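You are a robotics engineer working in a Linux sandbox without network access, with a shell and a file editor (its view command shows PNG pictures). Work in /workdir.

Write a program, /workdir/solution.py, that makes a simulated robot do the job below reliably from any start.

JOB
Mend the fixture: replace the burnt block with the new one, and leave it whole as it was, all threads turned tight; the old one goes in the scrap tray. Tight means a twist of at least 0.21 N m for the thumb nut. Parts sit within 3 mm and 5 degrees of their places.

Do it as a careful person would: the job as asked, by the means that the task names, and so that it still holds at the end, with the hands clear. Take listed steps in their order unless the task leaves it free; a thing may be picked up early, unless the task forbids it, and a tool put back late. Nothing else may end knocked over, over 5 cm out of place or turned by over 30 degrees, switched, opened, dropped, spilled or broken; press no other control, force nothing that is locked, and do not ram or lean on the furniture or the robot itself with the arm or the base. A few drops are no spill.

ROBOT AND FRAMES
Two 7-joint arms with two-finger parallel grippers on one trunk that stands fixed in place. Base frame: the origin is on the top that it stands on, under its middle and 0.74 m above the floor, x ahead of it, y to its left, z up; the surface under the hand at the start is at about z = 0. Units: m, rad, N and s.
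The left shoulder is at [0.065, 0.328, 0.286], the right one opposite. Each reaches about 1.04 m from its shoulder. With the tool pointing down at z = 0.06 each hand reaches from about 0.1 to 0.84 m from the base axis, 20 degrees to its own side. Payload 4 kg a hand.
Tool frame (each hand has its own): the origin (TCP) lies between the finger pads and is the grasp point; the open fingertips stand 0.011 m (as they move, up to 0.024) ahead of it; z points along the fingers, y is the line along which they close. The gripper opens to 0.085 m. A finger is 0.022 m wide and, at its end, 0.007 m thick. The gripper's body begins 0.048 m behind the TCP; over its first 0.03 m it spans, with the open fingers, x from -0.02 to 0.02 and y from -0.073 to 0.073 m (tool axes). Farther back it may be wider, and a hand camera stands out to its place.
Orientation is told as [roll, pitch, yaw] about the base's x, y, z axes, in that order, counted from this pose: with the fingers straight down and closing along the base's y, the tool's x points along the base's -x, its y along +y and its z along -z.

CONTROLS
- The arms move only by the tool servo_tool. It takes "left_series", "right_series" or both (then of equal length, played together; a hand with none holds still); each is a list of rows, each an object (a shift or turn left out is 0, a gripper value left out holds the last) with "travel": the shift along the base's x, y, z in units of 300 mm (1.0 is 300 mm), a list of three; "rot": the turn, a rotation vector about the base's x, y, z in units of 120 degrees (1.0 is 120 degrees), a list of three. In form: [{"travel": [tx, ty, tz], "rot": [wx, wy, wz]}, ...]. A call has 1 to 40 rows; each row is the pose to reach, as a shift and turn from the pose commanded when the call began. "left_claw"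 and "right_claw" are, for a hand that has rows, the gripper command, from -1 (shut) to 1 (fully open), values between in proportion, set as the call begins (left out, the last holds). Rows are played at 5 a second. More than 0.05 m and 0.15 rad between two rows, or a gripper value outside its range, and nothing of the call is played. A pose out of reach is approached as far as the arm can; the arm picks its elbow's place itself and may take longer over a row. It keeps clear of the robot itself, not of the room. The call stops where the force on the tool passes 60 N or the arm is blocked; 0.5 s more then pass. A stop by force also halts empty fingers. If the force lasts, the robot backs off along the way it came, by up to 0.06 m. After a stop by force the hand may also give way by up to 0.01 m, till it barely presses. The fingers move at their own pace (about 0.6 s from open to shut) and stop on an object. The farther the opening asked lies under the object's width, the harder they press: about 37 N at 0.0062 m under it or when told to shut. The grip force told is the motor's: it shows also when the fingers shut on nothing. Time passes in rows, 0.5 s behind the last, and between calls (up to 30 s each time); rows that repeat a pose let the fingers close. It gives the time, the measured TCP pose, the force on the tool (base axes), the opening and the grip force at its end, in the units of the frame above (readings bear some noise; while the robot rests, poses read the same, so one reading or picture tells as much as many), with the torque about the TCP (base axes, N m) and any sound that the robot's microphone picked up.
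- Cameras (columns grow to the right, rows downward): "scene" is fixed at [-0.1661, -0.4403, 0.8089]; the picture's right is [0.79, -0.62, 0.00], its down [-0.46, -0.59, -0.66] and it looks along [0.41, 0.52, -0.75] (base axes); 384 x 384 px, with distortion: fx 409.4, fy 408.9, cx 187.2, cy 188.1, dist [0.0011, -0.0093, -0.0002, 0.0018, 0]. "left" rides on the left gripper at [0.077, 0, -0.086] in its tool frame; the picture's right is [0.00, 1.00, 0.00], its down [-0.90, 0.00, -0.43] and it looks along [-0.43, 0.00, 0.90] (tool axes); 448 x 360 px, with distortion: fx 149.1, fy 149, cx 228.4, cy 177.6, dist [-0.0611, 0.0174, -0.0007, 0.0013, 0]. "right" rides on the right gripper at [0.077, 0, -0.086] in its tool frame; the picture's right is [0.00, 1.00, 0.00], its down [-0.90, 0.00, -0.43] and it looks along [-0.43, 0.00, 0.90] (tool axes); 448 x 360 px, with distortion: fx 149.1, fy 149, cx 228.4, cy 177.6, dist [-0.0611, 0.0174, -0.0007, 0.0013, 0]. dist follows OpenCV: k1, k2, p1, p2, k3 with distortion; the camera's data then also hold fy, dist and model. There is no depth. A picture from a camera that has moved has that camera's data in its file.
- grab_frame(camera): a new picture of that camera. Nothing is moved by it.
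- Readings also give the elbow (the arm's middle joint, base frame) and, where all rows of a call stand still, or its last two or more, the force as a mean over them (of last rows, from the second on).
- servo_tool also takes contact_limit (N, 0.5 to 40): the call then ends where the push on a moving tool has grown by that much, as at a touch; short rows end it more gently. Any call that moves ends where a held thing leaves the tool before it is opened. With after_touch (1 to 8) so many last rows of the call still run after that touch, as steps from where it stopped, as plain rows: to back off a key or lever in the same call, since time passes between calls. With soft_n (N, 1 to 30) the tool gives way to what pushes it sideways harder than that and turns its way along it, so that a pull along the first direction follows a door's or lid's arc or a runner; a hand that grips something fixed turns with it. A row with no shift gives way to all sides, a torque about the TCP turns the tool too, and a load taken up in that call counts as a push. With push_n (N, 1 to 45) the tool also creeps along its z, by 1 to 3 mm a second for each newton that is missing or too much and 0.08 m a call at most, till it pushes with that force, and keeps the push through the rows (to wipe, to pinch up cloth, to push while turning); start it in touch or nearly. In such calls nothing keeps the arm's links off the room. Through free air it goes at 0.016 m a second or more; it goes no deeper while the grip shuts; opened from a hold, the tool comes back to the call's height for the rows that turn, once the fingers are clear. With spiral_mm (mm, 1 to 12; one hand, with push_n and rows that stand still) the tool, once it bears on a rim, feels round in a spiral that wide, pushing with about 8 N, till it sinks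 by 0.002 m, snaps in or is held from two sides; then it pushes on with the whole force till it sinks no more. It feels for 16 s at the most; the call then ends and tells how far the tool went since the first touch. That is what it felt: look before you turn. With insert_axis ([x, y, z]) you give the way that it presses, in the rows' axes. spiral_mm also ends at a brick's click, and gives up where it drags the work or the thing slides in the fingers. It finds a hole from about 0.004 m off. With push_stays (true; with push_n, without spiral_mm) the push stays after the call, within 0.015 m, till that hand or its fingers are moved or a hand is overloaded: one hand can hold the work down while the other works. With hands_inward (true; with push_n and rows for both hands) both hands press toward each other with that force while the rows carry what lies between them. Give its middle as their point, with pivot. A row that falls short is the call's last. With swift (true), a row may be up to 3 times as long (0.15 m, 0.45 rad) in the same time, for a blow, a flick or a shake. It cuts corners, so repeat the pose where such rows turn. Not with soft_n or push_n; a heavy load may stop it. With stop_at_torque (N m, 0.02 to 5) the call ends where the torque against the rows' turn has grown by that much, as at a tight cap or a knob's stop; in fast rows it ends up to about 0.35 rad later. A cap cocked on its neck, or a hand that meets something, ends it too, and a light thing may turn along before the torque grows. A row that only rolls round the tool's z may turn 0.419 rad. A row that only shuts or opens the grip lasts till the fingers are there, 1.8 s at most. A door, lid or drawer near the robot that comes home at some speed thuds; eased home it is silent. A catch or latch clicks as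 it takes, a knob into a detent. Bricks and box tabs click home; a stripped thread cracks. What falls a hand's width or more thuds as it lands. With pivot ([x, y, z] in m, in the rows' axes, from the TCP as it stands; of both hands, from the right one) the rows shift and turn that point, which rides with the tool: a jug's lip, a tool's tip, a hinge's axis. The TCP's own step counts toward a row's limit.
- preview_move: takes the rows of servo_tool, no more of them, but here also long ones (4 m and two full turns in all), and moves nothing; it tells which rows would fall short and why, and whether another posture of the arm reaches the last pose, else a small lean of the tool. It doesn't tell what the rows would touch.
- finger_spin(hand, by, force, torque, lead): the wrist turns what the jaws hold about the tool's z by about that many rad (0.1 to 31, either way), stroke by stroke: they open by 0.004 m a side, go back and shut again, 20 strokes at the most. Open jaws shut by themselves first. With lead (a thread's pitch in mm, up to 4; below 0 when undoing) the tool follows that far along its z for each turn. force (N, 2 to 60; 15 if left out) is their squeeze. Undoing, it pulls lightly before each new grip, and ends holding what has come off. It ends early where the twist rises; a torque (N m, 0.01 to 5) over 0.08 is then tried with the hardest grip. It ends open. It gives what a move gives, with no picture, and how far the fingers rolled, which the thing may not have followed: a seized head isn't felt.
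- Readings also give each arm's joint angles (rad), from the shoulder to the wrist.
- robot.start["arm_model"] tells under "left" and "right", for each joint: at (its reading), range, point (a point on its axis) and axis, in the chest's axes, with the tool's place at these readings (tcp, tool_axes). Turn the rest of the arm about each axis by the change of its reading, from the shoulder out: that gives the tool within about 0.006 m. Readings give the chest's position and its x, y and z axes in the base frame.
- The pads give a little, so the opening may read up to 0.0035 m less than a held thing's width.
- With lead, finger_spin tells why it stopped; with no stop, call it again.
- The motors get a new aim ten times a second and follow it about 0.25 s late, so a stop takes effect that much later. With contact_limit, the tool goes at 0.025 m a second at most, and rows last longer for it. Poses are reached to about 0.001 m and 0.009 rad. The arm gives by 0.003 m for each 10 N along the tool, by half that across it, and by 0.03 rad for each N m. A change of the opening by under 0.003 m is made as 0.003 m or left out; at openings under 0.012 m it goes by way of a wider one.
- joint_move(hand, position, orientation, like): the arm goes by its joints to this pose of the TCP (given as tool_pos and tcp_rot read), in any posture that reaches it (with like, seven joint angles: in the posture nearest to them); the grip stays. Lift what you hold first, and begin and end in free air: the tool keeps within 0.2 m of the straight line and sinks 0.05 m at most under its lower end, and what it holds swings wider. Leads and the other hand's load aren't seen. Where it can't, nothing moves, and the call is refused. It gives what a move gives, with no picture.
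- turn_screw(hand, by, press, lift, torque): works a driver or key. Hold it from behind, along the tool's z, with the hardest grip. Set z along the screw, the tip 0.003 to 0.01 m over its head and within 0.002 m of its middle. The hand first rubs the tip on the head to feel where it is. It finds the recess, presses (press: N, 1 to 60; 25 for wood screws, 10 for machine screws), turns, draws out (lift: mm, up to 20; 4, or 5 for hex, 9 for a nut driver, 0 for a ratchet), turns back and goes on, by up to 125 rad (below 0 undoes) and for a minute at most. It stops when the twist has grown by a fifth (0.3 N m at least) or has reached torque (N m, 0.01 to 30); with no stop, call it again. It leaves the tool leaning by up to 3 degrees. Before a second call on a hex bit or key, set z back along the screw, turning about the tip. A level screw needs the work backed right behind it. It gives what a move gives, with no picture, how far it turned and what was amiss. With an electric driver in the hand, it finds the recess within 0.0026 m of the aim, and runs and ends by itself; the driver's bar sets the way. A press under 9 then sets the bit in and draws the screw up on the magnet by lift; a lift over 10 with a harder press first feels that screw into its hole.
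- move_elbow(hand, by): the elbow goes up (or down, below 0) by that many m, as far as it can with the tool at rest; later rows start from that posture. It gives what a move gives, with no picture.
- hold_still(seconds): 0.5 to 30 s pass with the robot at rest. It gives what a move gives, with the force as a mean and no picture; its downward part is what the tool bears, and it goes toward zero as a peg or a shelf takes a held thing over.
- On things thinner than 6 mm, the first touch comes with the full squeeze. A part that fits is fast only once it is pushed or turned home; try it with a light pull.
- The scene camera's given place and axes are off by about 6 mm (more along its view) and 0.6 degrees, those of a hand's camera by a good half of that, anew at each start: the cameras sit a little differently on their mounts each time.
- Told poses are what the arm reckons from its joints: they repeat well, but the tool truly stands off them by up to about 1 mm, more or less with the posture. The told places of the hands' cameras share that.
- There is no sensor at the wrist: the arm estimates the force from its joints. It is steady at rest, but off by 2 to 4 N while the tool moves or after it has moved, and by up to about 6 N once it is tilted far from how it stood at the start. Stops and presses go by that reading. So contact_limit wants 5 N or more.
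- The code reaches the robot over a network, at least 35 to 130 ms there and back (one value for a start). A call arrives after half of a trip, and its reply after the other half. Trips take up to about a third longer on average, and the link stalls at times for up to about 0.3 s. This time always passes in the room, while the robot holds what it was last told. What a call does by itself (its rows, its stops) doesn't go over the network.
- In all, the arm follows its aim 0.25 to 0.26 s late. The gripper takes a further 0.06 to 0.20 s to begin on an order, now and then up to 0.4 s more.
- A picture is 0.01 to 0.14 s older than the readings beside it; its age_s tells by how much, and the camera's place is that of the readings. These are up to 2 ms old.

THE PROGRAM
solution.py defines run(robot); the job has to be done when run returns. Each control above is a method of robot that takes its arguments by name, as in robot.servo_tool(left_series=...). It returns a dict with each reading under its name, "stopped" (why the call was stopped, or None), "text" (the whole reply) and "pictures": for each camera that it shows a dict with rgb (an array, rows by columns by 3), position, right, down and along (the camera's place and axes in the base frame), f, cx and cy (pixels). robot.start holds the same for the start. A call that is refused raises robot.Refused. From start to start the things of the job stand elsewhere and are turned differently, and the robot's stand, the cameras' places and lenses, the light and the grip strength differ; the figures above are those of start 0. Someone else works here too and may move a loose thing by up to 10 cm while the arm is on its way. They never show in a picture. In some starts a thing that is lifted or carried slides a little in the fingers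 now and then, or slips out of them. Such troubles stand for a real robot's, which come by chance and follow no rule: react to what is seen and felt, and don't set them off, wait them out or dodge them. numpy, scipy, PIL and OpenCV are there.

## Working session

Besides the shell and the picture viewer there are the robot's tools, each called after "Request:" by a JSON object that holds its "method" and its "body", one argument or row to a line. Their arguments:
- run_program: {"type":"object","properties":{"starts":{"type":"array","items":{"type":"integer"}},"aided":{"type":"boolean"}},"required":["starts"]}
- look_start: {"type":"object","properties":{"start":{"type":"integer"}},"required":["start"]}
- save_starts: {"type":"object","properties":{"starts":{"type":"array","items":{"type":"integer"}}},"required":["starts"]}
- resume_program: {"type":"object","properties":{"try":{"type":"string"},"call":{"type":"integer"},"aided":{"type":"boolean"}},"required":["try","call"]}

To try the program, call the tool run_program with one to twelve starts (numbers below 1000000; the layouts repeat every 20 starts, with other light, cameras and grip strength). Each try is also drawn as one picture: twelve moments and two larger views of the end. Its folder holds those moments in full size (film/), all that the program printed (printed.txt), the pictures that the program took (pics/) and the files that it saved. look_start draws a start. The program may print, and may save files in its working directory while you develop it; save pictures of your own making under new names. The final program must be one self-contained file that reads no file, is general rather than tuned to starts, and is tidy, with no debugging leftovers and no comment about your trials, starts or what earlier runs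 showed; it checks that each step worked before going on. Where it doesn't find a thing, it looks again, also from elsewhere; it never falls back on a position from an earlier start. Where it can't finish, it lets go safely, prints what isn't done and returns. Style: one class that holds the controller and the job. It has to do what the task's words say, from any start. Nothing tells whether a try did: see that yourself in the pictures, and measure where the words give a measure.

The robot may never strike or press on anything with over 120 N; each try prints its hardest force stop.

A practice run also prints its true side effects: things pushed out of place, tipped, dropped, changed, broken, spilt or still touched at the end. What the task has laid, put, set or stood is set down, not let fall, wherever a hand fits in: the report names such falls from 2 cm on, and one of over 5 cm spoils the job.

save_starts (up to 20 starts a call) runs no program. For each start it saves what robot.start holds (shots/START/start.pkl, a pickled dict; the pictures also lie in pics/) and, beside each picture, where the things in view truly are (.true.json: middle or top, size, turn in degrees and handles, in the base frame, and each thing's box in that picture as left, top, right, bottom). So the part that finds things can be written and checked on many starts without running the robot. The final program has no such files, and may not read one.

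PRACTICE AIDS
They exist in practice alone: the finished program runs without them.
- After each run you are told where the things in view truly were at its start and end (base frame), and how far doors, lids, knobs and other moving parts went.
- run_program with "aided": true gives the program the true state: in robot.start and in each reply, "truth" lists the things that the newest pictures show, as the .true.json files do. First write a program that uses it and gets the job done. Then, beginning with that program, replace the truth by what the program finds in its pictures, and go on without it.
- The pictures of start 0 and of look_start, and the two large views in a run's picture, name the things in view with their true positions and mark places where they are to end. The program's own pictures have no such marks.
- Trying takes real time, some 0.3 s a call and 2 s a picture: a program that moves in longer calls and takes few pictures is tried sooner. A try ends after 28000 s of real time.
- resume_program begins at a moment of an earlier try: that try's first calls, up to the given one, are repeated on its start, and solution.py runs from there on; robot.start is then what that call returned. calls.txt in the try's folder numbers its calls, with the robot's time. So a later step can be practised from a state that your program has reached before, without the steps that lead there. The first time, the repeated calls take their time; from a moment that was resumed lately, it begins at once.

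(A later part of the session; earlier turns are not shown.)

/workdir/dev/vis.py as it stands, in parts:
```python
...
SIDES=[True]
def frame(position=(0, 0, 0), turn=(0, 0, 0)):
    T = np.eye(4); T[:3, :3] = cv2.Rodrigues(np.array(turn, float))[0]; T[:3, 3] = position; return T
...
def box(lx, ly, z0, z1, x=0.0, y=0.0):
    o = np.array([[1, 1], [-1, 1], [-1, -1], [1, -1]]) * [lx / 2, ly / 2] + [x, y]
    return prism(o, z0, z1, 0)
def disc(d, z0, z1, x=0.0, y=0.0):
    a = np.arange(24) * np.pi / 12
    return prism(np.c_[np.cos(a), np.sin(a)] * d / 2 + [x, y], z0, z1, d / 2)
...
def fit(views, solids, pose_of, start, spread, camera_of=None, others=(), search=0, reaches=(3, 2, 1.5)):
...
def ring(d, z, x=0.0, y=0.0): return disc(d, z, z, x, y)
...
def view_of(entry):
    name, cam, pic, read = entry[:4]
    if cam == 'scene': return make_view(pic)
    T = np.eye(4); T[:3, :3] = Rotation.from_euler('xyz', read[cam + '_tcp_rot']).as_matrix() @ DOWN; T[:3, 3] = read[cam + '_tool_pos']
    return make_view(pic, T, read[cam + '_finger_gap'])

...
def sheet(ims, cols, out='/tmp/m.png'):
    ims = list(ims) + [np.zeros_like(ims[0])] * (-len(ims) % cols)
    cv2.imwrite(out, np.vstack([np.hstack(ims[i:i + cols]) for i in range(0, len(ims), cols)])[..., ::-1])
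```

```bash
cd /workdir; cat > dev/t_dim2.py <<'E'
import sys,pickle,time; sys.path.insert(0,'dev')
from vis import *
import vis
np.set_printoptions(precision=2,suppress=True,linewidth=200)
vis.SIDES[0]=False
W=[box(.19,.1,0,.012),box(.152,.056,0.028,.036),box(.152,.026,0.066,.076)]+[disc(.0295,0.076,.091,x) for x in(-0.06,0.06)]+[ring(0.008,0.091,x) for x in (-0.06,0.06)]
pose=lambda x: frame([x[0],x[1],0],[0,0,x[2]])
def cam(x,v):
    v.lens=(v.lens0[0]*(1+x[9]),v.lens0[1]*(1+x[9]),*v.lens0[2:])
    return v.told@frame(x[3:6],x[6:9])
def go(tag,c,V):
    for v in V: v.lens0=v.lens
    x0=np.r_[c[:2],-np.pi/2,np.zeros(7)]
    x,sc,f=fit(V,W,pose,x0,[0.01,0.01,0.1]+[0.004]*3+[0.007]*3+[0.02],cam,search=9,reaches=(3,3,2,1.5,1.5))
    m=np.r_[x[3:6]*1000,np.degrees(x[6:9]),x[9]*100]; print(tag,(x[:2]-c[:2])*1000,m,round(sc,2)); return m
M=[]
for s in [0,1,2,3,5,7,9,11,12,15,19]:
    L=pickle.load(open(f'runs/016_start{s}/log.pkl','rb'))
    c=np.array([t for t in sum([l[4] for l in L],[]) if t['name']=='bridge bar'][0]['centre'])
    M.append(go(s,c,[view_of(l) for l in L[3:10]]))
print('mean',np.mean(M,0),'sd',np.std(M,0))
L=pickle.load(open('runs/002_start0/log.pkl','rb'))
go('002',np.array([.205,.13]),[view_of((l[0],'left',l[1],l[2])) for l in L[:8]+L[11:]])
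E
python3 dev/t_dim2.py
```

```text
0 [-0.97 -0.26] [ 3.48  1.48 -1.81  0.49  0.04  0.26  1.93] 0.74
1 [0.13 0.33] [ 0.19  4.37 -0.62  0.39 -0.38 -0.04  2.78] 0.77
2 [1.09 0.65] [ 1.24 -0.71 -1.76  0.67 -0.35  0.16  3.02] 0.72
3 [0.71 0.41] [ 0.82  5.24 -1.48  0.56 -0.21 -0.11  2.52] 0.81
5 [1.26 0.53] [ 0.88 -1.1  -5.51  0.31 -0.1   0.19  3.21] 0.79
7 [ 0.96 -0.47] [-0.88  0.85 -9.16  0.8  -0.07 -0.    2.75] 0.82
9 [-0.11  1.74] [ 2.23  1.8   0.06  0.23  0.09 -0.13  2.48] 0.77
11 [-0.67  0.17] [-3.49  1.72 -5.13  0.14  0.19  0.12  3.31] 0.76
12 [1.64 0.38] [ 2.76  5.34 -7.86  0.42  0.03  0.14  2.21] 0.78
15 [-0.44  0.47] [-0.59  2.56 -2.4   0.6  -0.1   0.11  2.48] 0.77
19 [0.43 1.25] [ 3.05 -0.84 -1.02  0.61 -0.28 -0.03  2.45] 0.78
mean [ 0.88  1.88 -3.34  0.47 -0.1   0.06  2.65] sd [1.95 2.22 2.95 0.19 0.18 0.12 0.4 ]
002 [-0.59  0.01] [-0.85 -1.08 -7.86  0.51 -0.41  0.49  3.45] 0.8
```

```bash
cd /workdir; cat > dev/t_dim3.py <<'E'
import sys,pickle,time; sys.path.insert(0,'dev')
from vis import *
import vis
np.set_printoptions(precision=2,suppress=True,linewidth=200)
vis.SIDES[0]=False
W=[box(.19,.1,0,.012),box(.152,.056,0.028,.036),box(.152,.026,0.066,.076)]+[disc(.0295,0.076,.091,x) for x in(-0.06,0.06)]+[ring(0.008,0.091,x) for x in (-0.06,0.06)]
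pose=lambda x: frame([x[0],x[1],0],[0,0,x[2]])
cam=lambda x,v: v.told@frame(x[3:6],x[6:9])
R={}
for s in [0,1,2,3,5,7,9,11,12,15,19]:
    L=pickle.load(open(f'runs/016_start{s}/log.pkl','rb'))
    c=np.array([t for t in sum([l[4] for l in L],[]) if t['name']=='bridge bar'][0]['centre'])
    V=[view_of(l) for l in L[3:10]]
    x,sc,f=fit(V,W,pose,np.r_[c[:2],-np.pi/2,np.zeros(6)],[0.01,0.01,0.1]+[0.004]*3+[0.007]*3,cam,search=9,reaches=(3,3,2,1.5,1.5))
    T=pose(x)
    for i,v in enumerate(V):
        # apparent nut spacing, base length, base width with this camera
        q=[]
        for sx in (-0.06,0.06):
            y,_,_=fit([v],[disc(.0295,0.076,.091,sx),ring(0.008,0.091,sx)],lambda y:T@frame([y[0],y[1],0]),[0,0],[0.003,0.003],reaches=(1.5,1.5)); q.append(y[0])
        def scaled(y): 
            M=frame([y[0],y[1],0]); M[0,0]=1+y[2]; M[1,1]=1+y[3]; return T@M
        y,_,_=fit([v],W[:1],scaled,[0,0,0,0],[0.003,0.003,0.03,0.03],others=[(W[1:],T)],reaches=(1.5,1.5))
        R.setdefault(i,[]).append([v.camera[2,3]*1000,(q[1]-q[0])*1000,y[2]*190,y[3]*100])
for i,r in R.items(): print(i,np.mean(r,0),np.std(r,0))
E
python3 dev/t_dim3.py; python3 - <<'E'
import pickle,cv2,numpy as np
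L=pickle.load(open('/workdir/runs/002_start0/log.pkl','rb')); M=pickle.load(open('/workdir/runs/006_start0/log.pkl','rb'))
ims=[]
for im,c in ((L[4][1]['rgb'],(115,192)),(L[4][1]['rgb'],(232,192)),(L[6][1]['rgb'],(230,220)),(M[0][1]['rgb'],(228,215)),(M[4][1]['rgb'],(228,215)),(M[7][1]['rgb'],(228,215))):
    ims.append(cv2.resize(np.ascontiguousarray(im[c[1]-30:c[1]+30,c[0]-30:c[0]+30]),None,fx=8,fy=8,interpolation=cv2.INTER_CUBIC))
cv2.imwrite('/tmp/m.png',np.vstack([np.hstack(ims[:3]),np.hstack(ims[3:])])[...,::-1])
E
```

```text
0 [442.72  -1.44   2.67   1.54] [2.63 0.69 0.33 0.62]
1 [282.58  -1.81   2.07   2.02] [2.79 0.27 0.31 0.23]
2 [283.02  -1.65   2.02   1.72] [2.62 0.3  0.29 0.17]
3 [282.74  -1.51   1.72   0.19] [2.69 0.22 0.26 1.57]
4 [282.73  -1.49   2.07   0.98] [2.86 0.25 0.37 0.5 ]
5 [232.56  -2.53   1.35   1.14] [2.84 0.34 0.58 0.19]
6 [402.99  -0.44   2.54  -0.09] [2.66 0.36 0.24 0.49]
```

View /tmp/m.png

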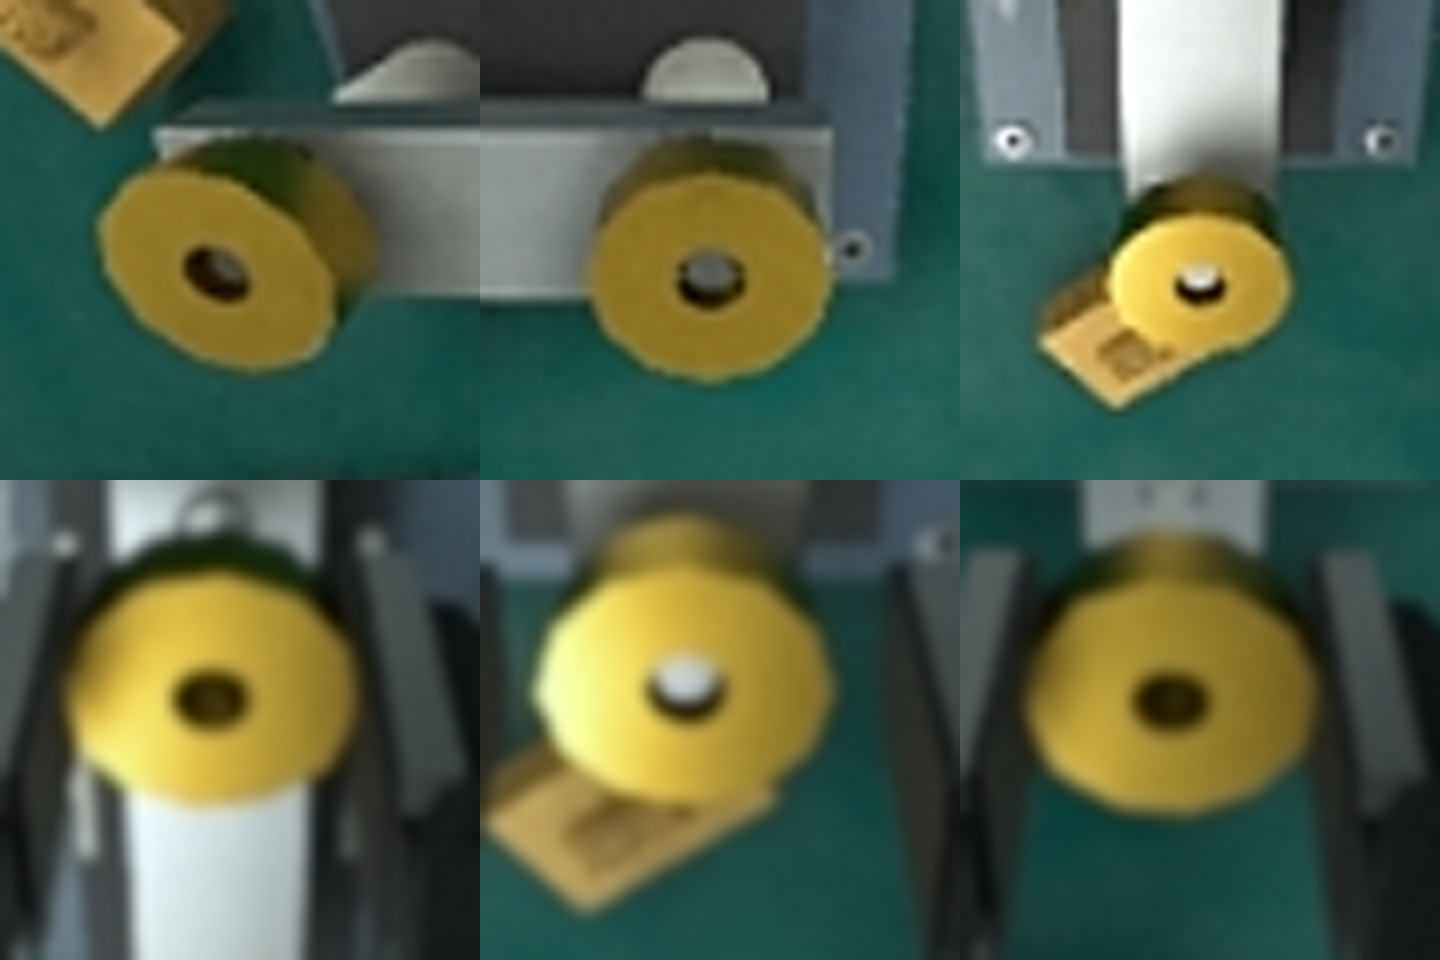

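```bash
cd /workdir; ls; ls dev; cat dev/vis.py
```

```text
dev
pics
runs
shots
solution.py
src
start0
base.py
collect.py
colstat.py
mont.py
short.py
t_cal.py
t_dim.py
t_dim2.py
t_dim3.py
vis.py
from types import SimpleNamespace as Record
import cv2, numpy as np
from scipy.optimize import least_squares
from scipy.spatial.transform import Rotation

SIDES=[True]
def frame(position=(0, 0, 0), turn=(0, 0, 0)):
    T = np.eye(4); T[:3, :3] = cv2.Rodrigues(np.array(turn, float))[0]; T[:3, 3] = position; return T
def apply(T, points): return points @ T[:3, :3].T + T[:3, 3]
def ramp(v, a, b): return np.clip((v - a) / (b - a), 0, 1)
def box(lx, ly, z0, z1, x=0.0, y=0.0):
    o = np.array([[1, 1], [-1, 1], [-1, -1], [1, -1]]) * [lx / 2, ly / 2] + [x, y]
    return prism(o, z0, z1, 0)
def disc(d, z0, z1, x=0.0, y=0.0):
    a = np.arange(24) * np.pi / 12
    return prism(np.c_[np.cos(a), np.sin(a)] * d / 2 + [x, y], z0, z1, d / 2)
def prism(o, z0, z1, radius):
    e = np.roll(o, -1, 0) - o
    n = np.c_[e[:, 1], -e[:, 0]] / np.linalg.norm(e, axis=1)[:, None]
    planes = np.r_[np.c_[n, np.zeros(len(n)), (n * o).sum(1)], [[0, 0, 1, z1], [0, 0, -1, -z0]]]
    corners = np.r_[np.c_[o, np.full(len(o), z0)], np.c_[o, np.full(len(o), z1)]]
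    return Record(outline=o, z=(z0, z1), radius=radius, planes=planes, corners=corners, sides=SIDES[0])

def edge_points(solids, eye, step=0.004):
    starts, ends = [], []
    for s in solids:
        n = len(s.outline); low, high = s.corners[:n], s.corners[n:]
        for ring in (low, high) if s.z[1] > s.z[0] and s.sides else (high,):
            starts.append(ring); ends.append(np.roll(ring, -1, 0))
        if s.z[1] - s.z[0] > 0.003 and s.sides:
            facing = s.planes[:n, :3] @ eye > s.planes[:n, 3]
            pick = facing != np.roll(facing, 1) if s.radius else np.ones(n, bool)
            starts.append(low[pick]); ends.append(high[pick])
    starts, ends = np.concatenate(starts), np.concatenate(ends)
    length = np.linalg.norm(ends - starts, axis=1)
    count = np.maximum(1, np.round(length / step)).astype(int)
    i = np.repeat(np.arange(len(count)), count)
    f = np.concatenate([(np.arange(c) + 0.5) / c for c in count])
    return starts[i] + (ends - starts)[i] * f[:, None], ((ends - starts) / length[:, None])[i]

def hidden(solids, points, eye, margin=-0.0003):
    out = np.zeros(len(points), bool)
    for s in solids:
        if s.z[1] == s.z[0]: continue
        room = s.planes[:, 3] + margin - points @ s.planes[:, :3].T
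        rate = (eye - points) @ s.planes[:, :3].T
        t = room / np.where(np.abs(rate) < 1e-12, 1e-12, rate)
        enter = np.where(rate < -1e-12, t, 0).max(1); leave = np.where(rate >= -1e-12, t, 1).min(1)
        out |= np.maximum(enter, 0) < np.minimum(leave, 1)
    return out

def project(view, points, camera=None):
    C = view.camera if camera is None else camera
    c = (points - C[:3, 3]) @ C[:3, :3]
    z = np.maximum(c[..., 2], 1e-3); x, y = c[..., 0] / z, c[..., 1] / z
    fx, fy, cx, cy, k1, k2, p1, p2, k3 = view.lens
    r = np.minimum(x * x + y * y, 6); k = 1 + r * (k1 + r * (k2 + r * k3))
    return np.stack([fx * (x * k + 2 * p1 * x * y + p2 * (r + 2 * x * x)) + cx, fy * (y * k + p1 * (r + 2 * y * y) + 2 * p2 * x * y) + cy], -1)

def sample(image, pixels):
    flat = pixels.reshape(-1, 2).astype(np.float32)
    n = len(flat); flat = np.pad(flat, ((0, -n % 1024 or 1024 * (n == 0)), (0, 0))).reshape(-1, 1024, 2)
    v = cv2.remap(image, flat, None, cv2.INTER_LINEAR, borderMode=cv2.BORDER_CONSTANT)
    return v.reshape((-1,) + image.shape[2:])[:n].reshape(pixels.shape[:-1] + image.shape[2:])

def tip(gap): return 0.024 - 0.0572 + np.sqrt(0.0572 ** 2 - (gap / 2 - 0.005) ** 2)
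def gripper_hulls(gap):
    g, t = gap / 2, tip(gap)
    sections = [
        [(0.011, g, t), (0.011, g + 0.008, t), (0.011, g, t - 0.038), (0.0135, g + 0.022, t - 0.036), (0.011, g + 0.016, t - 0.012)],
        [(0.0195, g + 0.002, t - 0.04), (0.0195, g + 0.014, t - 0.038), (0.0195, 0.007, -0.08), (0.0195, 0.02, -0.09)],
        [(0.0135, g + 0.01, t - 0.04), (0.0135, g + 0.027, t - 0.036), (0.0135, 0.045 + g * 0.65, -0.072), (0.0135, 0.03, -0.085)],
        [(0.02, -0.02, -0.072), (0.02, 0.02, -0.072), (0.0375, 0.02, -0.09), (0.0375, -0.02, -0.09)]]
    return [np.array([(sx * x, side * y, z) for x, y, z in s for sx in (-1, 1)]) for s in sections for side in (-1, 1)]

def make_view(pic, tool=None, gap=0.085):
    told = np.eye(4); told[:3, :3] = Rotation.from_matrix(np.array([pic['right'], pic['down'], pic['along']]).T).as_matrix(); told[:3, 3] = pic['position']
    v = Record(told=told, camera=told, tool=tool, gap=gap, lens=(pic['f'], pic.get('fy', pic['f']), pic['cx'] - 0.5, pic['cy'] - 0.5, *pic.get('dist', [0] * 5)))
    v.image = cv2.GaussianBlur(pic['rgb'].astype(np.float32), (0, 0), 0.6)
    mask_view(v); classify(v)
    return v

def mask_view(v):
    m = np.full(v.image.shape[:2], 255, np.uint8)
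    if v.tool is not None:
        for h in gripper_hulls(v.gap):
            cv2.fillConvexPoly(m, cv2.convexHull(np.round(project(v, apply(v.tool, h))).astype(np.int32)), 0)
    v.open = cv2.erode(m, np.ones((3, 3), np.uint8), borderValue=0).astype(np.float32) / 255

def classify(v):
    log = np.log(v.image + 8); a, b = log[..., 0] - log[..., 1], log[..., 2] - log[..., 1]
    v.mat = ramp(-a, 0.3, 0.55) * ramp(b, -0.45, -0.3) * ramp(-b, -0.3, -0.18)
    v.yellow = ramp(a - b, 0.3, 0.6) * ramp(-b, 0.15, 0.35) * ramp(-a, -0.7, -0.5) * ramp(a, -0.1, 0.05)
    v.red = ramp(a, 0.35, 0.55) * ramp(b, -0.45, -0.3)

def visible_edges(view, solids, pose, others=()):
    eye = apply(np.linalg.inv(pose), view.camera[:3, 3])
    p, t = edge_points(solids, eye)
    keep = ~hidden(solids, p, eye)
    w = apply(pose, p)
    for s, T in others:
        I = np.linalg.inv(T); keep &= ~hidden(s, apply(I, w), apply(I, view.camera[:3, 3]), 0.0005)
    u = project(view, w); d = project(view, apply(pose, p + t * 1e-4)) - u
    size = np.linalg.norm(d, axis=1)
    keep &= (sample(view.open, u) > 0.99) & (size > 0.01)
    d = d[keep] / size[keep, None]
    return p[keep], u[keep], np.c_[d[:, 1], -d[:, 0]]

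def edge_strength(view, at, normal):
    along = normal[..., ::-1] * [1, -1]
    d = sum(sample(view.image, at + along * s + normal * 0.75) - sample(view.image, at + along * s - normal * 0.75) for s in (-1, 0, 1))
    return np.linalg.norm(d, axis=-1) / 3

def best_shift(view, u, n, reach):
    r = np.arange(-reach, reach + 1.0); shifts = np.stack(np.meshgrid(r, r), -1).reshape(-1, 2)
    s = edge_strength(view, u[None] + shifts[:, None], n[None])
    score = (s / (s + 20)).mean(1)
    return shifts[score.argmax()]

def match_edges(view, u, n, reach):
    r = np.arange(-reach - 0.5, reach + 0.51, 0.5)
    s = edge_strength(view, u[:, None] + r[:, None] * n[:, None], n[:, None])
    mid, lo, hi = s[:, 1:-1], s[:, :-2], s[:, 2:]
    merit = np.where((mid >= lo) & (mid > hi), mid / (mid + 20) * np.exp(-0.5 * (r[1:-1] / reach) ** 2), 0)
    k = merit.argmax(1); i = np.arange(len(u))
    m, l, h = mid[i, k], lo[i, k], hi[i, k]
    offset = r[1:-1][k] + 0.25 * (l - h) / np.minimum(l + h - 2 * m, -1e-6)
    weight = np.where(merit[i, k] > 0, ramp(m, 5, 20), 0)
    return np.where(weight > 0, offset, 0), weight

def fit(views, solids, pose_of, start, spread, camera_of=None, others=(), search=0, reaches=(3, 2, 1.5)):
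    x, spread = np.array(start, float), np.array(spread, float)
    for stage, reach in enumerate(reaches):
        pose, found = pose_of(x), []
        for v in views:
            if camera_of: v.camera = camera_of(x, v); mask_view(v)
            p, u, n = visible_edges(v, solids, pose, others)
            if len(p) < 6: continue
            if search and stage == 0: u = u + best_shift(v, u, n, search)
            off, w = match_edges(v, u, n, reach)
            found.append((v, p, u + off[:, None] * n, n, w))
        if not found: return x, 0.0, []
        def errors(x):
            pose = pose_of(x)
            return np.concatenate([((project(v, apply(pose, p), camera_of(x, v) if camera_of else None) - u) * n).sum(1) for v, p, u, n, w in found])
        weight = np.concatenate([f[4] for f in found])
        for k in range(6):
            e = errors(x)
            J = np.stack([(errors(x + d * 0.01) - e) / 0.01 for d in np.diag(spread)], 1)
            scale = max(0.5, (reach + (search if stage == 0 else 0)) / (k + 1))
            w = weight / (1 + (e / scale) ** 2)
            x = x - spread * np.linalg.solve(J.T @ (J * w[:, None]) + np.eye(len(x)), J.T @ (w * e) + (x - start) / spread)
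    e = errors(x)
    return x, float(np.mean(weight * np.exp(-0.5 * (e / 0.8) ** 2))), found

def ring(d, z, x=0.0, y=0.0): return disc(d, z, z, x, y)
def moved(solids, x=0.0, z=0.0): return [prism(s.outline + [x, 0], s.z[0] + z, s.z[1] + z, s.radius) for s in solids]
NUT = [disc(0.0295, 0, 0.015), ring(0.008, 0.015)]
SLEEVE = [disc(0.02, 0, 0.03), ring(0.009, 0.03)]
BAR = [box(0.152, 0.026, 0.012, 0.022), box(0.04, 0.02, 0, 0.012), ring(0.009, 0.022, 0.06), ring(0.009, 0.022, -0.06)]
PLATE = [box(0.152, 0.056, 0, 0.008), ring(0.009, 0.008, 0.06), ring(0.009, 0.008, -0.06), box(0.02, 0.01, 0.008, 0.008)] + [box(0.06, 0.003, 0.01, 0.01, 0, y) for y in (-0.0235, 0.0235)]
BLOCK = [box(0.048, 0.03, 0, 0.016), box(0.018, 0.008, 0.016, 0.023)]
BASE = [box(0.19, 0.1, 0, 0.012)]
def whole(): return BASE + moved(PLATE, z=0.028) + moved(BAR, z=0.054) + sum([moved(SLEEVE, x, 0.036) + moved(NUT, x, 0.076) for x in (-0.06, 0.06)], [])

DOWN = np.diag([-1.0, 1.0, -1.0])
def view_of(entry):
    name, cam, pic, read = entry[:4]
    if cam == 'scene': return make_view(pic)
    T = np.eye(4); T[:3, :3] = Rotation.from_euler('xyz', read[cam + '_tcp_rot']).as_matrix() @ DOWN; T[:3, 3] = read[cam + '_tool_pos']
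    return make_view(pic, T, read[cam + '_finger_gap'])

def overlay(v, items, centre=None, half=70, sc=6, mask=False):
    im = np.clip(v.image, 0, 255).astype(np.uint8)
    if mask: im = np.where((v.open < 0.5)[..., None], im // 2 + np.array([60, 0, 60], np.uint8), im)
    pts = [visible_edges(v, s, T)[1] for s, T in items]
    if centre is None: centre = np.concatenate(pts).mean(0)
    M = np.array([[sc, 0, (half - centre[0]) * sc], [0, sc, (half - centre[1]) * sc]], float)
    out = cv2.warpAffine(im, M, (int(2 * half * sc),) * 2, flags=cv2.INTER_CUBIC)
    for u in pts:
        for q in u @ M[:, :2].T + M[:, 2]: cv2.circle(out, tuple(np.round(q).astype(int)), 1, (255, 0, 255), -1)
    return out
def sheet(ims, cols, out='/tmp/m.png'):
    ims = list(ims) + [np.zeros_like(ims[0])] * (-len(ims) % cols)
    cv2.imwrite(out, np.vstack([np.hstack(ims[i:i + cols]) for i in range(0, len(ims), cols)])[..., ::-1])
```

```bash
cd /workdir; cat dev/collect.py; cat dev/t_cal.py
```

```text
import pickle, time
import numpy as np
from scipy.spatial.transform import Rotation as Rot
DOWN = np.diag([-1.0, 1.0, -1.0])
SIDE = {'left': 1, 'right': -1}
def wrap(a, period=2*np.pi): return (a + period/2) % period - period/2
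def rotation(pose):
    return Rot.from_rotvec([pose[4], pose[5], 0]).as_matrix() @ Rot.from_rotvec([0, 0, pose[3]]).as_matrix() @ DOWN
class M:
    def __init__(s, robot):
        s.robot, s.read, s.log = robot, robot.start, []
        s.out = open('out.txt', 'w')
        s.aim = {}
        for h in SIDE:
            s.sync(h)
    def neutral(s, h, p): return np.arctan2(p[1] - 0.33*SIDE[h], p[0] - 0.06) - np.pi
    def sync(s, h):
        p = np.array(s.read[h+'_tool_pos']); R = Rot.from_euler('xyz', s.read[h+'_tcp_rot']).as_matrix()
        up = R[:, 2]; ax = np.cross([0,0,1], up); n = np.linalg.norm(ax)
        t = ax * (np.arctan2(n, up[2]) / n if n > 1e-9 else 1)
        Z = Rot.from_rotvec(-t).as_matrix() @ R
        yaw = np.arctan2(Z[1,0], Z[0,0]); ref = s.neutral(h, p) + s.read[h+'_joint angles'][6]
        s.aim[h] = np.r_[p, ref + wrap(yaw - ref), t[:2]]
    def rows(s, h, poses):
        a = s.aim[h]; R0 = rotation(a); out = []; prev = np.zeros(3)
        for q in poses:
            w = Rot.from_matrix(rotation(q) @ R0.T).as_rotvec(); n = np.linalg.norm(w)
            if n > 1e-9:
                w = min((w * (1 + k*2*np.pi/n) for k in (-1,0,1)), key=lambda v: np.linalg.norm(v - prev))
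            prev = w
            out.append({'travel': ((q[:3]-a[:3])/0.3).tolist(), 'rot': (w/np.radians(120)).tolist()})
        return out
    def line(s, a, b):
        d = b - a; n = int(max(1, np.ceil(np.linalg.norm(d[:3])/0.045), np.ceil((abs(d[3])+np.linalg.norm(d[4:]))/0.14)))
        return [a + d*(i+1)/n for i in range(n)]
    def move(s, h, goal):
        path = s.line(s.aim[h], np.array(goal, float))
        for i in range(0, len(path), 38):
            part = path[i:i+38]
            s.read = s.robot.servo_tool(**{h+'_series': s.rows(h, part + part[-1:])})
            s.aim[h] = part[-1]
            s.note(h, 'move')
            if s.read['stopped'] or 'out of reach' in s.read['text']:
                s.sync(h); return False
        return True
    def extra(s, r): return [l for l in r['text'].split('\n') if not l.startswith(('left_', 'right_', 'chest', 'time'))]
    def note(s, h, tag):
        r = s.read
        print(tag, h, r['time'], np.round(s.aim[h],3).tolist(), r[h+'_tool_pos'], r[h+'_joint angles'], r[h+'_elbow'], s.extra(r), file=s.out, flush=True)
    def snap(s, cam, name):
        r = s.robot.grab_frame(camera=cam)
        s.log.append((name, cam, r['pictures'][cam], {k: v for k, v in s.read.items() if k not in ('pictures','truth')}, r.get('truth')))
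        return r.get('truth')
    def preview(s, h, poses, tag):
        path = []; a = s.aim[h]
        for q in poses:
            q = np.array(q, float); path += [a + (q-a)*f for f in (0.25,0.5,0.75,1)]; a = q
        t0 = time.time()
        r = s.robot.preview_move(**{h+'_series': s.rows(h, path)})
        print('preview', tag, h, np.round(poses[-1],3).tolist(), round(time.time()-t0,1), s.extra(r), file=s.out, flush=True)

def run(robot):
    s = M(robot)
    for h in SIDE:
        q = s.aim[h].copy(); q[2] = 0.40; s.move(h, q)
    for h in sorted(SIDE, key=lambda h: -abs(s.aim[h][1]), reverse=True):
        p = np.array([0.32, 0.26*SIDE[h], 0.38])
        try:
            s.read = robot.joint_move(hand=h, position=p.tolist(), orientation=[0,0,0.6*SIDE[h]*0 - 0.5], like=[0.27, 0.1, 0, 1.6, 0, 1.4, 2.3])
        except robot.Refused as e:
            print('refused', h, e, file=s.out)
        s.sync(h); s.note(h, 'joint')
    th = []
    for cam in ('left', 'right', 'scene'): th += s.snap(cam, 'first')
    th += robot.start['truth']
    c = np.array([t for t in th if t['name'] == 'bridge bar'][0]['centre'])
    h = 'right' if c[1] > 0 else 'left'; o = 'left' if h == 'right' else 'right'
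    p = [0.25, 0.62*SIDE[o], 0.42]
    s.move(o, [*p, s.neutral(o, p) + 1.5*np.sign(s.read[o+'_joint angles'][6]), 0, 0])
    n = s.neutral(h, c)
    s.move(h, [c[0]+0.03, c[1], 0.36, n+2.2, 0, 0]); th += s.snap(h, 'high')
    for k, w in enumerate((2.2, 0.75, -0.75, -2.2)):
        s.move(h, [c[0], c[1], 0.20, n+w, 0, 0]); th += s.snap(h, 'calib')
    s.move(h, [c[0], c[1], 0.15, n, 0, 0]); th += s.snap(h, 'calib')
    s.move(h, [c[0]+0.03, c[1], 0.32, n, 0, 0]); th += s.snap(h, 'high')
    p = [0.32, 0.12*SIDE[h], 0.32]
    s.move(h, [*p, s.neutral(h, p) + 2.0*(-SIDE[h]), 0, 0]); th += s.snap(h, 'side')
    s.move(h, [c[0], c[1], 0.32, n, 0, 0])
    s.move(h, [c[0], c[1], 0.16, n, 0, 0])
    b = [t for t in th if t['name'] == 'new block'][0]
    nb = s.neutral(h, b['centre'])
    for k in range(4):
        yaw = nb + wrap(np.radians(b['yaw']) + k*np.pi/2 - nb)
        s.preview(h, [[*b['centre'][:2], 0.14, yaw, 0, 0], [*b['centre'][:2], 0.028, yaw, 0, 0]], f'block{k}')
    t = [t for t in th if t['name'] == 'scrap tray'][0]; t = np.array(t.get('centre', t.get('top')))
    nt = s.neutral(h, t)
    for tilt in (0, 0.3, 0.5, 0.7):
        for da in (0, -0.8):
            a = nt + np.pi + da*(-SIDE[h])
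            s.preview(h, [[*t[:2], 0.14, nt+da*(-SIDE[h]), -tilt*np.sin(a), tilt*np.cos(a)], [*t[:2], 0.035, nt+da*(-SIDE[h]), -tilt*np.sin(a), tilt*np.cos(a)]], f'tray{tilt}_{da}')
    pickle.dump(s.log, open('log.pkl', 'wb'))
import sys,pickle,time; sys.path.insert(0,'dev')
from vis import *
np.set_printoptions(precision=2,suppress=True,linewidth=200)
W=whole(); ims=[]; rng=np.random.default_rng(0)
for s in [0,1,2,3,5,7,9,11,12,15,19]:
    L=pickle.load(open(f'runs/016_start{s}/log.pkl','rb'))
    c=np.array([t for t in sum([l[4] for l in L],[]) if t['name']=='bridge bar'][0]['centre'])
    V=[view_of(l) for l in L[4:9]]
    t0=time.time()
    x0=np.r_[c[:2]+rng.normal(0,0.003,2),-np.pi/2+rng.normal(0,0.03),np.zeros(6)]
    pose=lambda x: frame([x[0],x[1],0],[0,0,x[2]])
    x,sc,f=fit(V,W,pose,x0,[0.01,0.01,0.1]+[0.004]*3+[0.007]*3,lambda x,v:v.told@frame(x[3:6],x[6:9]),search=9,reaches=(3,3,2,1.5,1.5))
    per=[]
    for v in V:
        y,_,_=fit([v],W,pose,x[:3],[0.01,0.01,0.1],reaches=(1.5,1.5)); per+=list((y[:2]-x[:2])*1000)
    print(s,'err',(x[:2]-c[:2])*1000,round(np.degrees(x[2]+np.pi/2),2),'mount',x[3:6]*1000,np.degrees(x[6:]),round(sc,2),'per',np.round(per,1),round(time.time()-t0,1))
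    if s in (0,7,9): ims+=[overlay(V[i],[(W,pose(x))],half=80,sc=4) for i in (0,2,4)]
sheet(ims,3)
```

```bash
cd /workdir; ls -la src pics | head -30; cat dev/t_dim3.py; cat shots/0/pics/*scene.true.json | head -c 3500
```

```text
pics:
total 8
drwxr-xr-x 2 agent agent 4096 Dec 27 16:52 .
drwxr-xr-x 8 agent agent 4096 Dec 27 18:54 ..

src:
total 8
drwxr-xr-x 2 agent agent 4096 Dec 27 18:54 .
drwxr-xr-x 8 agent agent 4096 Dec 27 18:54 ..
import sys,pickle,time; sys.path.insert(0,'dev')
from vis import *
import vis
np.set_printoptions(precision=2,suppress=True,linewidth=200)
vis.SIDES[0]=False
W=[box(.19,.1,0,.012),box(.152,.056,0.028,.036),box(.152,.026,0.066,.076)]+[disc(.0295,0.076,.091,x) for x in(-0.06,0.06)]+[ring(0.008,0.091,x) for x in (-0.06,0.06)]
pose=lambda x: frame([x[0],x[1],0],[0,0,x[2]])
cam=lambda x,v: v.told@frame(x[3:6],x[6:9])
R={}
for s in [0,1,2,3,5,7,9,11,12,15,19]:
    L=pickle.load(open(f'runs/016_start{s}/log.pkl','rb'))
    c=np.array([t for t in sum([l[4] for l in L],[]) if t['name']=='bridge bar'][0]['centre'])
    V=[view_of(l) for l in L[3:10]]
    x,sc,f=fit(V,W,pose,np.r_[c[:2],-np.pi/2,np.zeros(6)],[0.01,0.01,0.1]+[0.004]*3+[0.007]*3,cam,search=9,reaches=(3,3,2,1.5,1.5))
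    T=pose(x)
    for i,v in enumerate(V):
        # apparent nut spacing, base length, base width with this camera
        q=[]
        for sx in (-0.06,0.06):
            y,_,_=fit([v],[disc(.0295,0.076,.091,sx),ring(0.008,0.091,sx)],lambda y:T@frame([y[0],y[1],0]),[0,0],[0.003,0.003],reaches=(1.5,1.5)); q.append(y[0])
        def scaled(y): 
            M=frame([y[0],y[1],0]); M[0,0]=1+y[2]; M[1,1]=1+y[3]; return T@M
        y,_,_=fit([v],W[:1],scaled,[0,0,0,0],[0.003,0.003,0.03,0.03],others=[(W[1:],T)],reaches=(1.5,1.5))
        R.setdefault(i,[]).append([v.camera[2,3]*1000,(q[1]-q[0])*1000,y[2]*190,y[3]*100])
for i,r in R.items(): print(i,np.mean(r,0),np.std(r,0))
{"time_s": 0.0, "things": [{"name": "new block", "centre": [0.192, -0.017, 0.013], "size": [0.048, 0.03, 0.025], "yaw": 38.0, "tilt": 0, "foot_top_z": [0.0, 0.025], "box": [189, 230, 205, 252]}, {"name": "nest plate", "centre": [0.205, 0.13, 0.033], "size": [0.152, 0.056, 0.01], "yaw": -90.0, "tilt": 0, "foot_top_z": [0.028, 0.038], "box": [138, 177, 191, 220]}, {"name": "bridge bar", "centre": [0.205, 0.13, 0.065], "size": [0.152, 0.026, 0.022], "yaw": -90.0, "tilt": 0, "foot_top_z": [0.054, 0.076], "box": [141, 168, 186, 207]}, {"name": "white sleeve", "centre": [0.205, 0.19, 0.051], "size": [0.02, 0.02, 0.03], "yaw": -90.0, "tilt": 0, "foot_top_z": [0.036, 0.066], "box": [146, 176, 153, 183]}, {"name": "white sleeve", "centre": [0.205, 0.07, 0.051], "size": [0.02, 0.02, 0.03], "yaw": -90.0, "tilt": 0, "foot_top_z": [0.036, 0.066], "box": [174, 204, 182, 212]}, {"name": "thumb nut", "centre": [0.205, 0.19, 0.083], "size": [0.03, 0.03, 0.015], "yaw": -90.0, "tilt": 0, "foot_top_z": [0.076, 0.091], "box": [143, 162, 155, 172]}, {"name": "thumb nut", "centre": [0.205, 0.07, 0.083], "size": [0.03, 0.03, 0.015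], "yaw": -90.0, "tilt": 0, "foot_top_z": [0.076, 0.091], "box": [172, 189, 184, 201]}, {"name": "burnt block", "centre": [0.205, 0.13, 0.025], "size": [0.048, 0.03, 0.025], "yaw": -90.0, "tilt": 0, "foot_top_z": [0.012, 0.037]}, {"name": "scrap tray", "top": [0.145, -0.2, 0.004], "size": [0.124, 0.094], "yaw": -93.0}, {"name": "fixture leaflet", "centre": [0.5, 0.174, 0.133], "size": [0.42, 0.193, 0.265], "yaw": -84.0, "tilt": 0, "foot_top_z": [0.0, 0.265], "box": [164, 28, 322, 201]}, {"name": "scrap tray", "centre": [0.145, -0.2, 0.014], "size": [0.13, 0.1, 0.028], "yaw": -93.0, "tilt": 0, "foot_top_z": [0.0, 0.028], "box": [199, 272, 252, 337]}]}
```

View /workdir/start0/pics/000_scene.png

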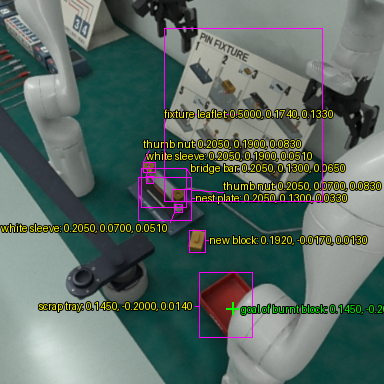

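```bash
cd /workdir; cat > dev/t_m.py <<'E'
import sys,pickle; sys.path.insert(0,'dev')
from vis import *
L=pickle.load(open('runs/006_start0/log.pkl','rb'))
print([(i,l[0],round(l[2]['right_finger_gap'],3)) for i,l in enumerate(L)])
L7=pickle.load(open('runs/007_start0/log.pkl','rb'))
print([(i,l[0],round(l[2]['right_finger_gap'],3)) for i,l in enumerate(L7)])
L=pickle.load(open('runs/016_start3/log.pkl','rb'))
ims=[]
for i in (0,1,3,4,8,10):
    v=view_of(L[i]); im=np.clip(v.image,0,255).astype(np.uint8)
    e=cv2.Canny((v.open*255).astype(np.uint8),50,100)>0; im[e]=(255,0,255); ims.append(im)
sheet(ims,3)
E
python dev/t_m.py
```

```text
[(0, 'nut over stud', 0.03), (1, 'held nut', 0.03), (2, 'down nut', 0.03), (3, 'left nut', 0.045), (4, 'at nut', 0.042), (5, 'spun', 0.03), (6, 'nut over stud', 0.03), (7, 'held nut', 0.03), (8, 'down nut', 0.03), (9, 'left nut', 0.045), (10, 'bar on', 0.042), (11, 'bar gripped', 0.026), (12, 'held bar', 0.026), (13, 'down bar', 0.026), (14, 'left bar', 0.045), (15, 'sleeve on', 0.035), (16, 'sleeve gripped', 0.02), (17, 'held sleeve', 0.02), (18, 'down sleeve', 0.02), (19, 'left sleeve', 0.035), (20, 'sleeve on', 0.035), (21, 'sleeve gripped', 0.02), (22, 'held sleeve', 0.02), (23, 'down sleeve', 0.02), (24, 'left sleeve', 0.035), (25, 'plate on', 0.072), (26, 'plate gripped', 0.056), (27, 'held plate', 0.056), (28, 'down plate', 0.056), (29, 'left plate', 0.07), (30, 'block on', 0.05), (31, 'block on', 0.05), (32, 'block on', 0.05), (33, 'block gripped', 0.03), (34, 'block lifted', 0.03), (35, 'block lifted', 0.03), (36, 'seat', 0.03), (37, 'seat', 0.03), (38, 'seat', 0.03)]
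[(0, 'burnt(0, 0)', 0.03), (1, 'burnt(1, 0)', 0.03), (2, 'burnt(2, 0)', 0.03), (3, 'burnt(0, 1)', 0.03), (4, 'burnt(0, 2)', 0.03), (5, 'tray', 0.03), (6, 'tray', 0.045), (7, 'prepick', 0.05), (8, 'held new', 0.03), (9, 'hover new', 0.03), (10, 'new in', 0.045), (11, 'prepick', 0.07), (12, 'hover plate', 0.056), (13, 'plate(0, 0)', 0.056), (14, 'plate(1, 0)', 0.056), (15, 'plate(2, 0)', 0.056), (16, 'plate(3, 0)', 0.056), (17, 'plate(0, 1.5)', 0.056), (18, 'plate(0, 2.5)', 0.056), (19, 'plate in', 0.07), (20, 'prepick', 0.035), (21, 'hover sleeve', 0.02), (22, 'sleeve(0, 0)', 0.02), (23, 'sleeve(1, 0)', 0.02), (24, 'sleeve(2, 0)', 0.02), (25, 'sleeve(3, 0)', 0.02), (26, 'sleeve(0, 1.5)', 0.02), (27, 'sleeve(0, 2.5)', 0.02), (28, 'sleeve in', 0.035), (29, 'prepick', 0.035), (30, 'hover sleeve', 0.02), (31, 'sleeve in', 0.035), (32, 'prepick', 0.042), (33, 'hover bar', 0.026), (34, 'bar in', 0.042), (35, 'prepick', 0.045), (36, 'hover nut', 0.03)]
```

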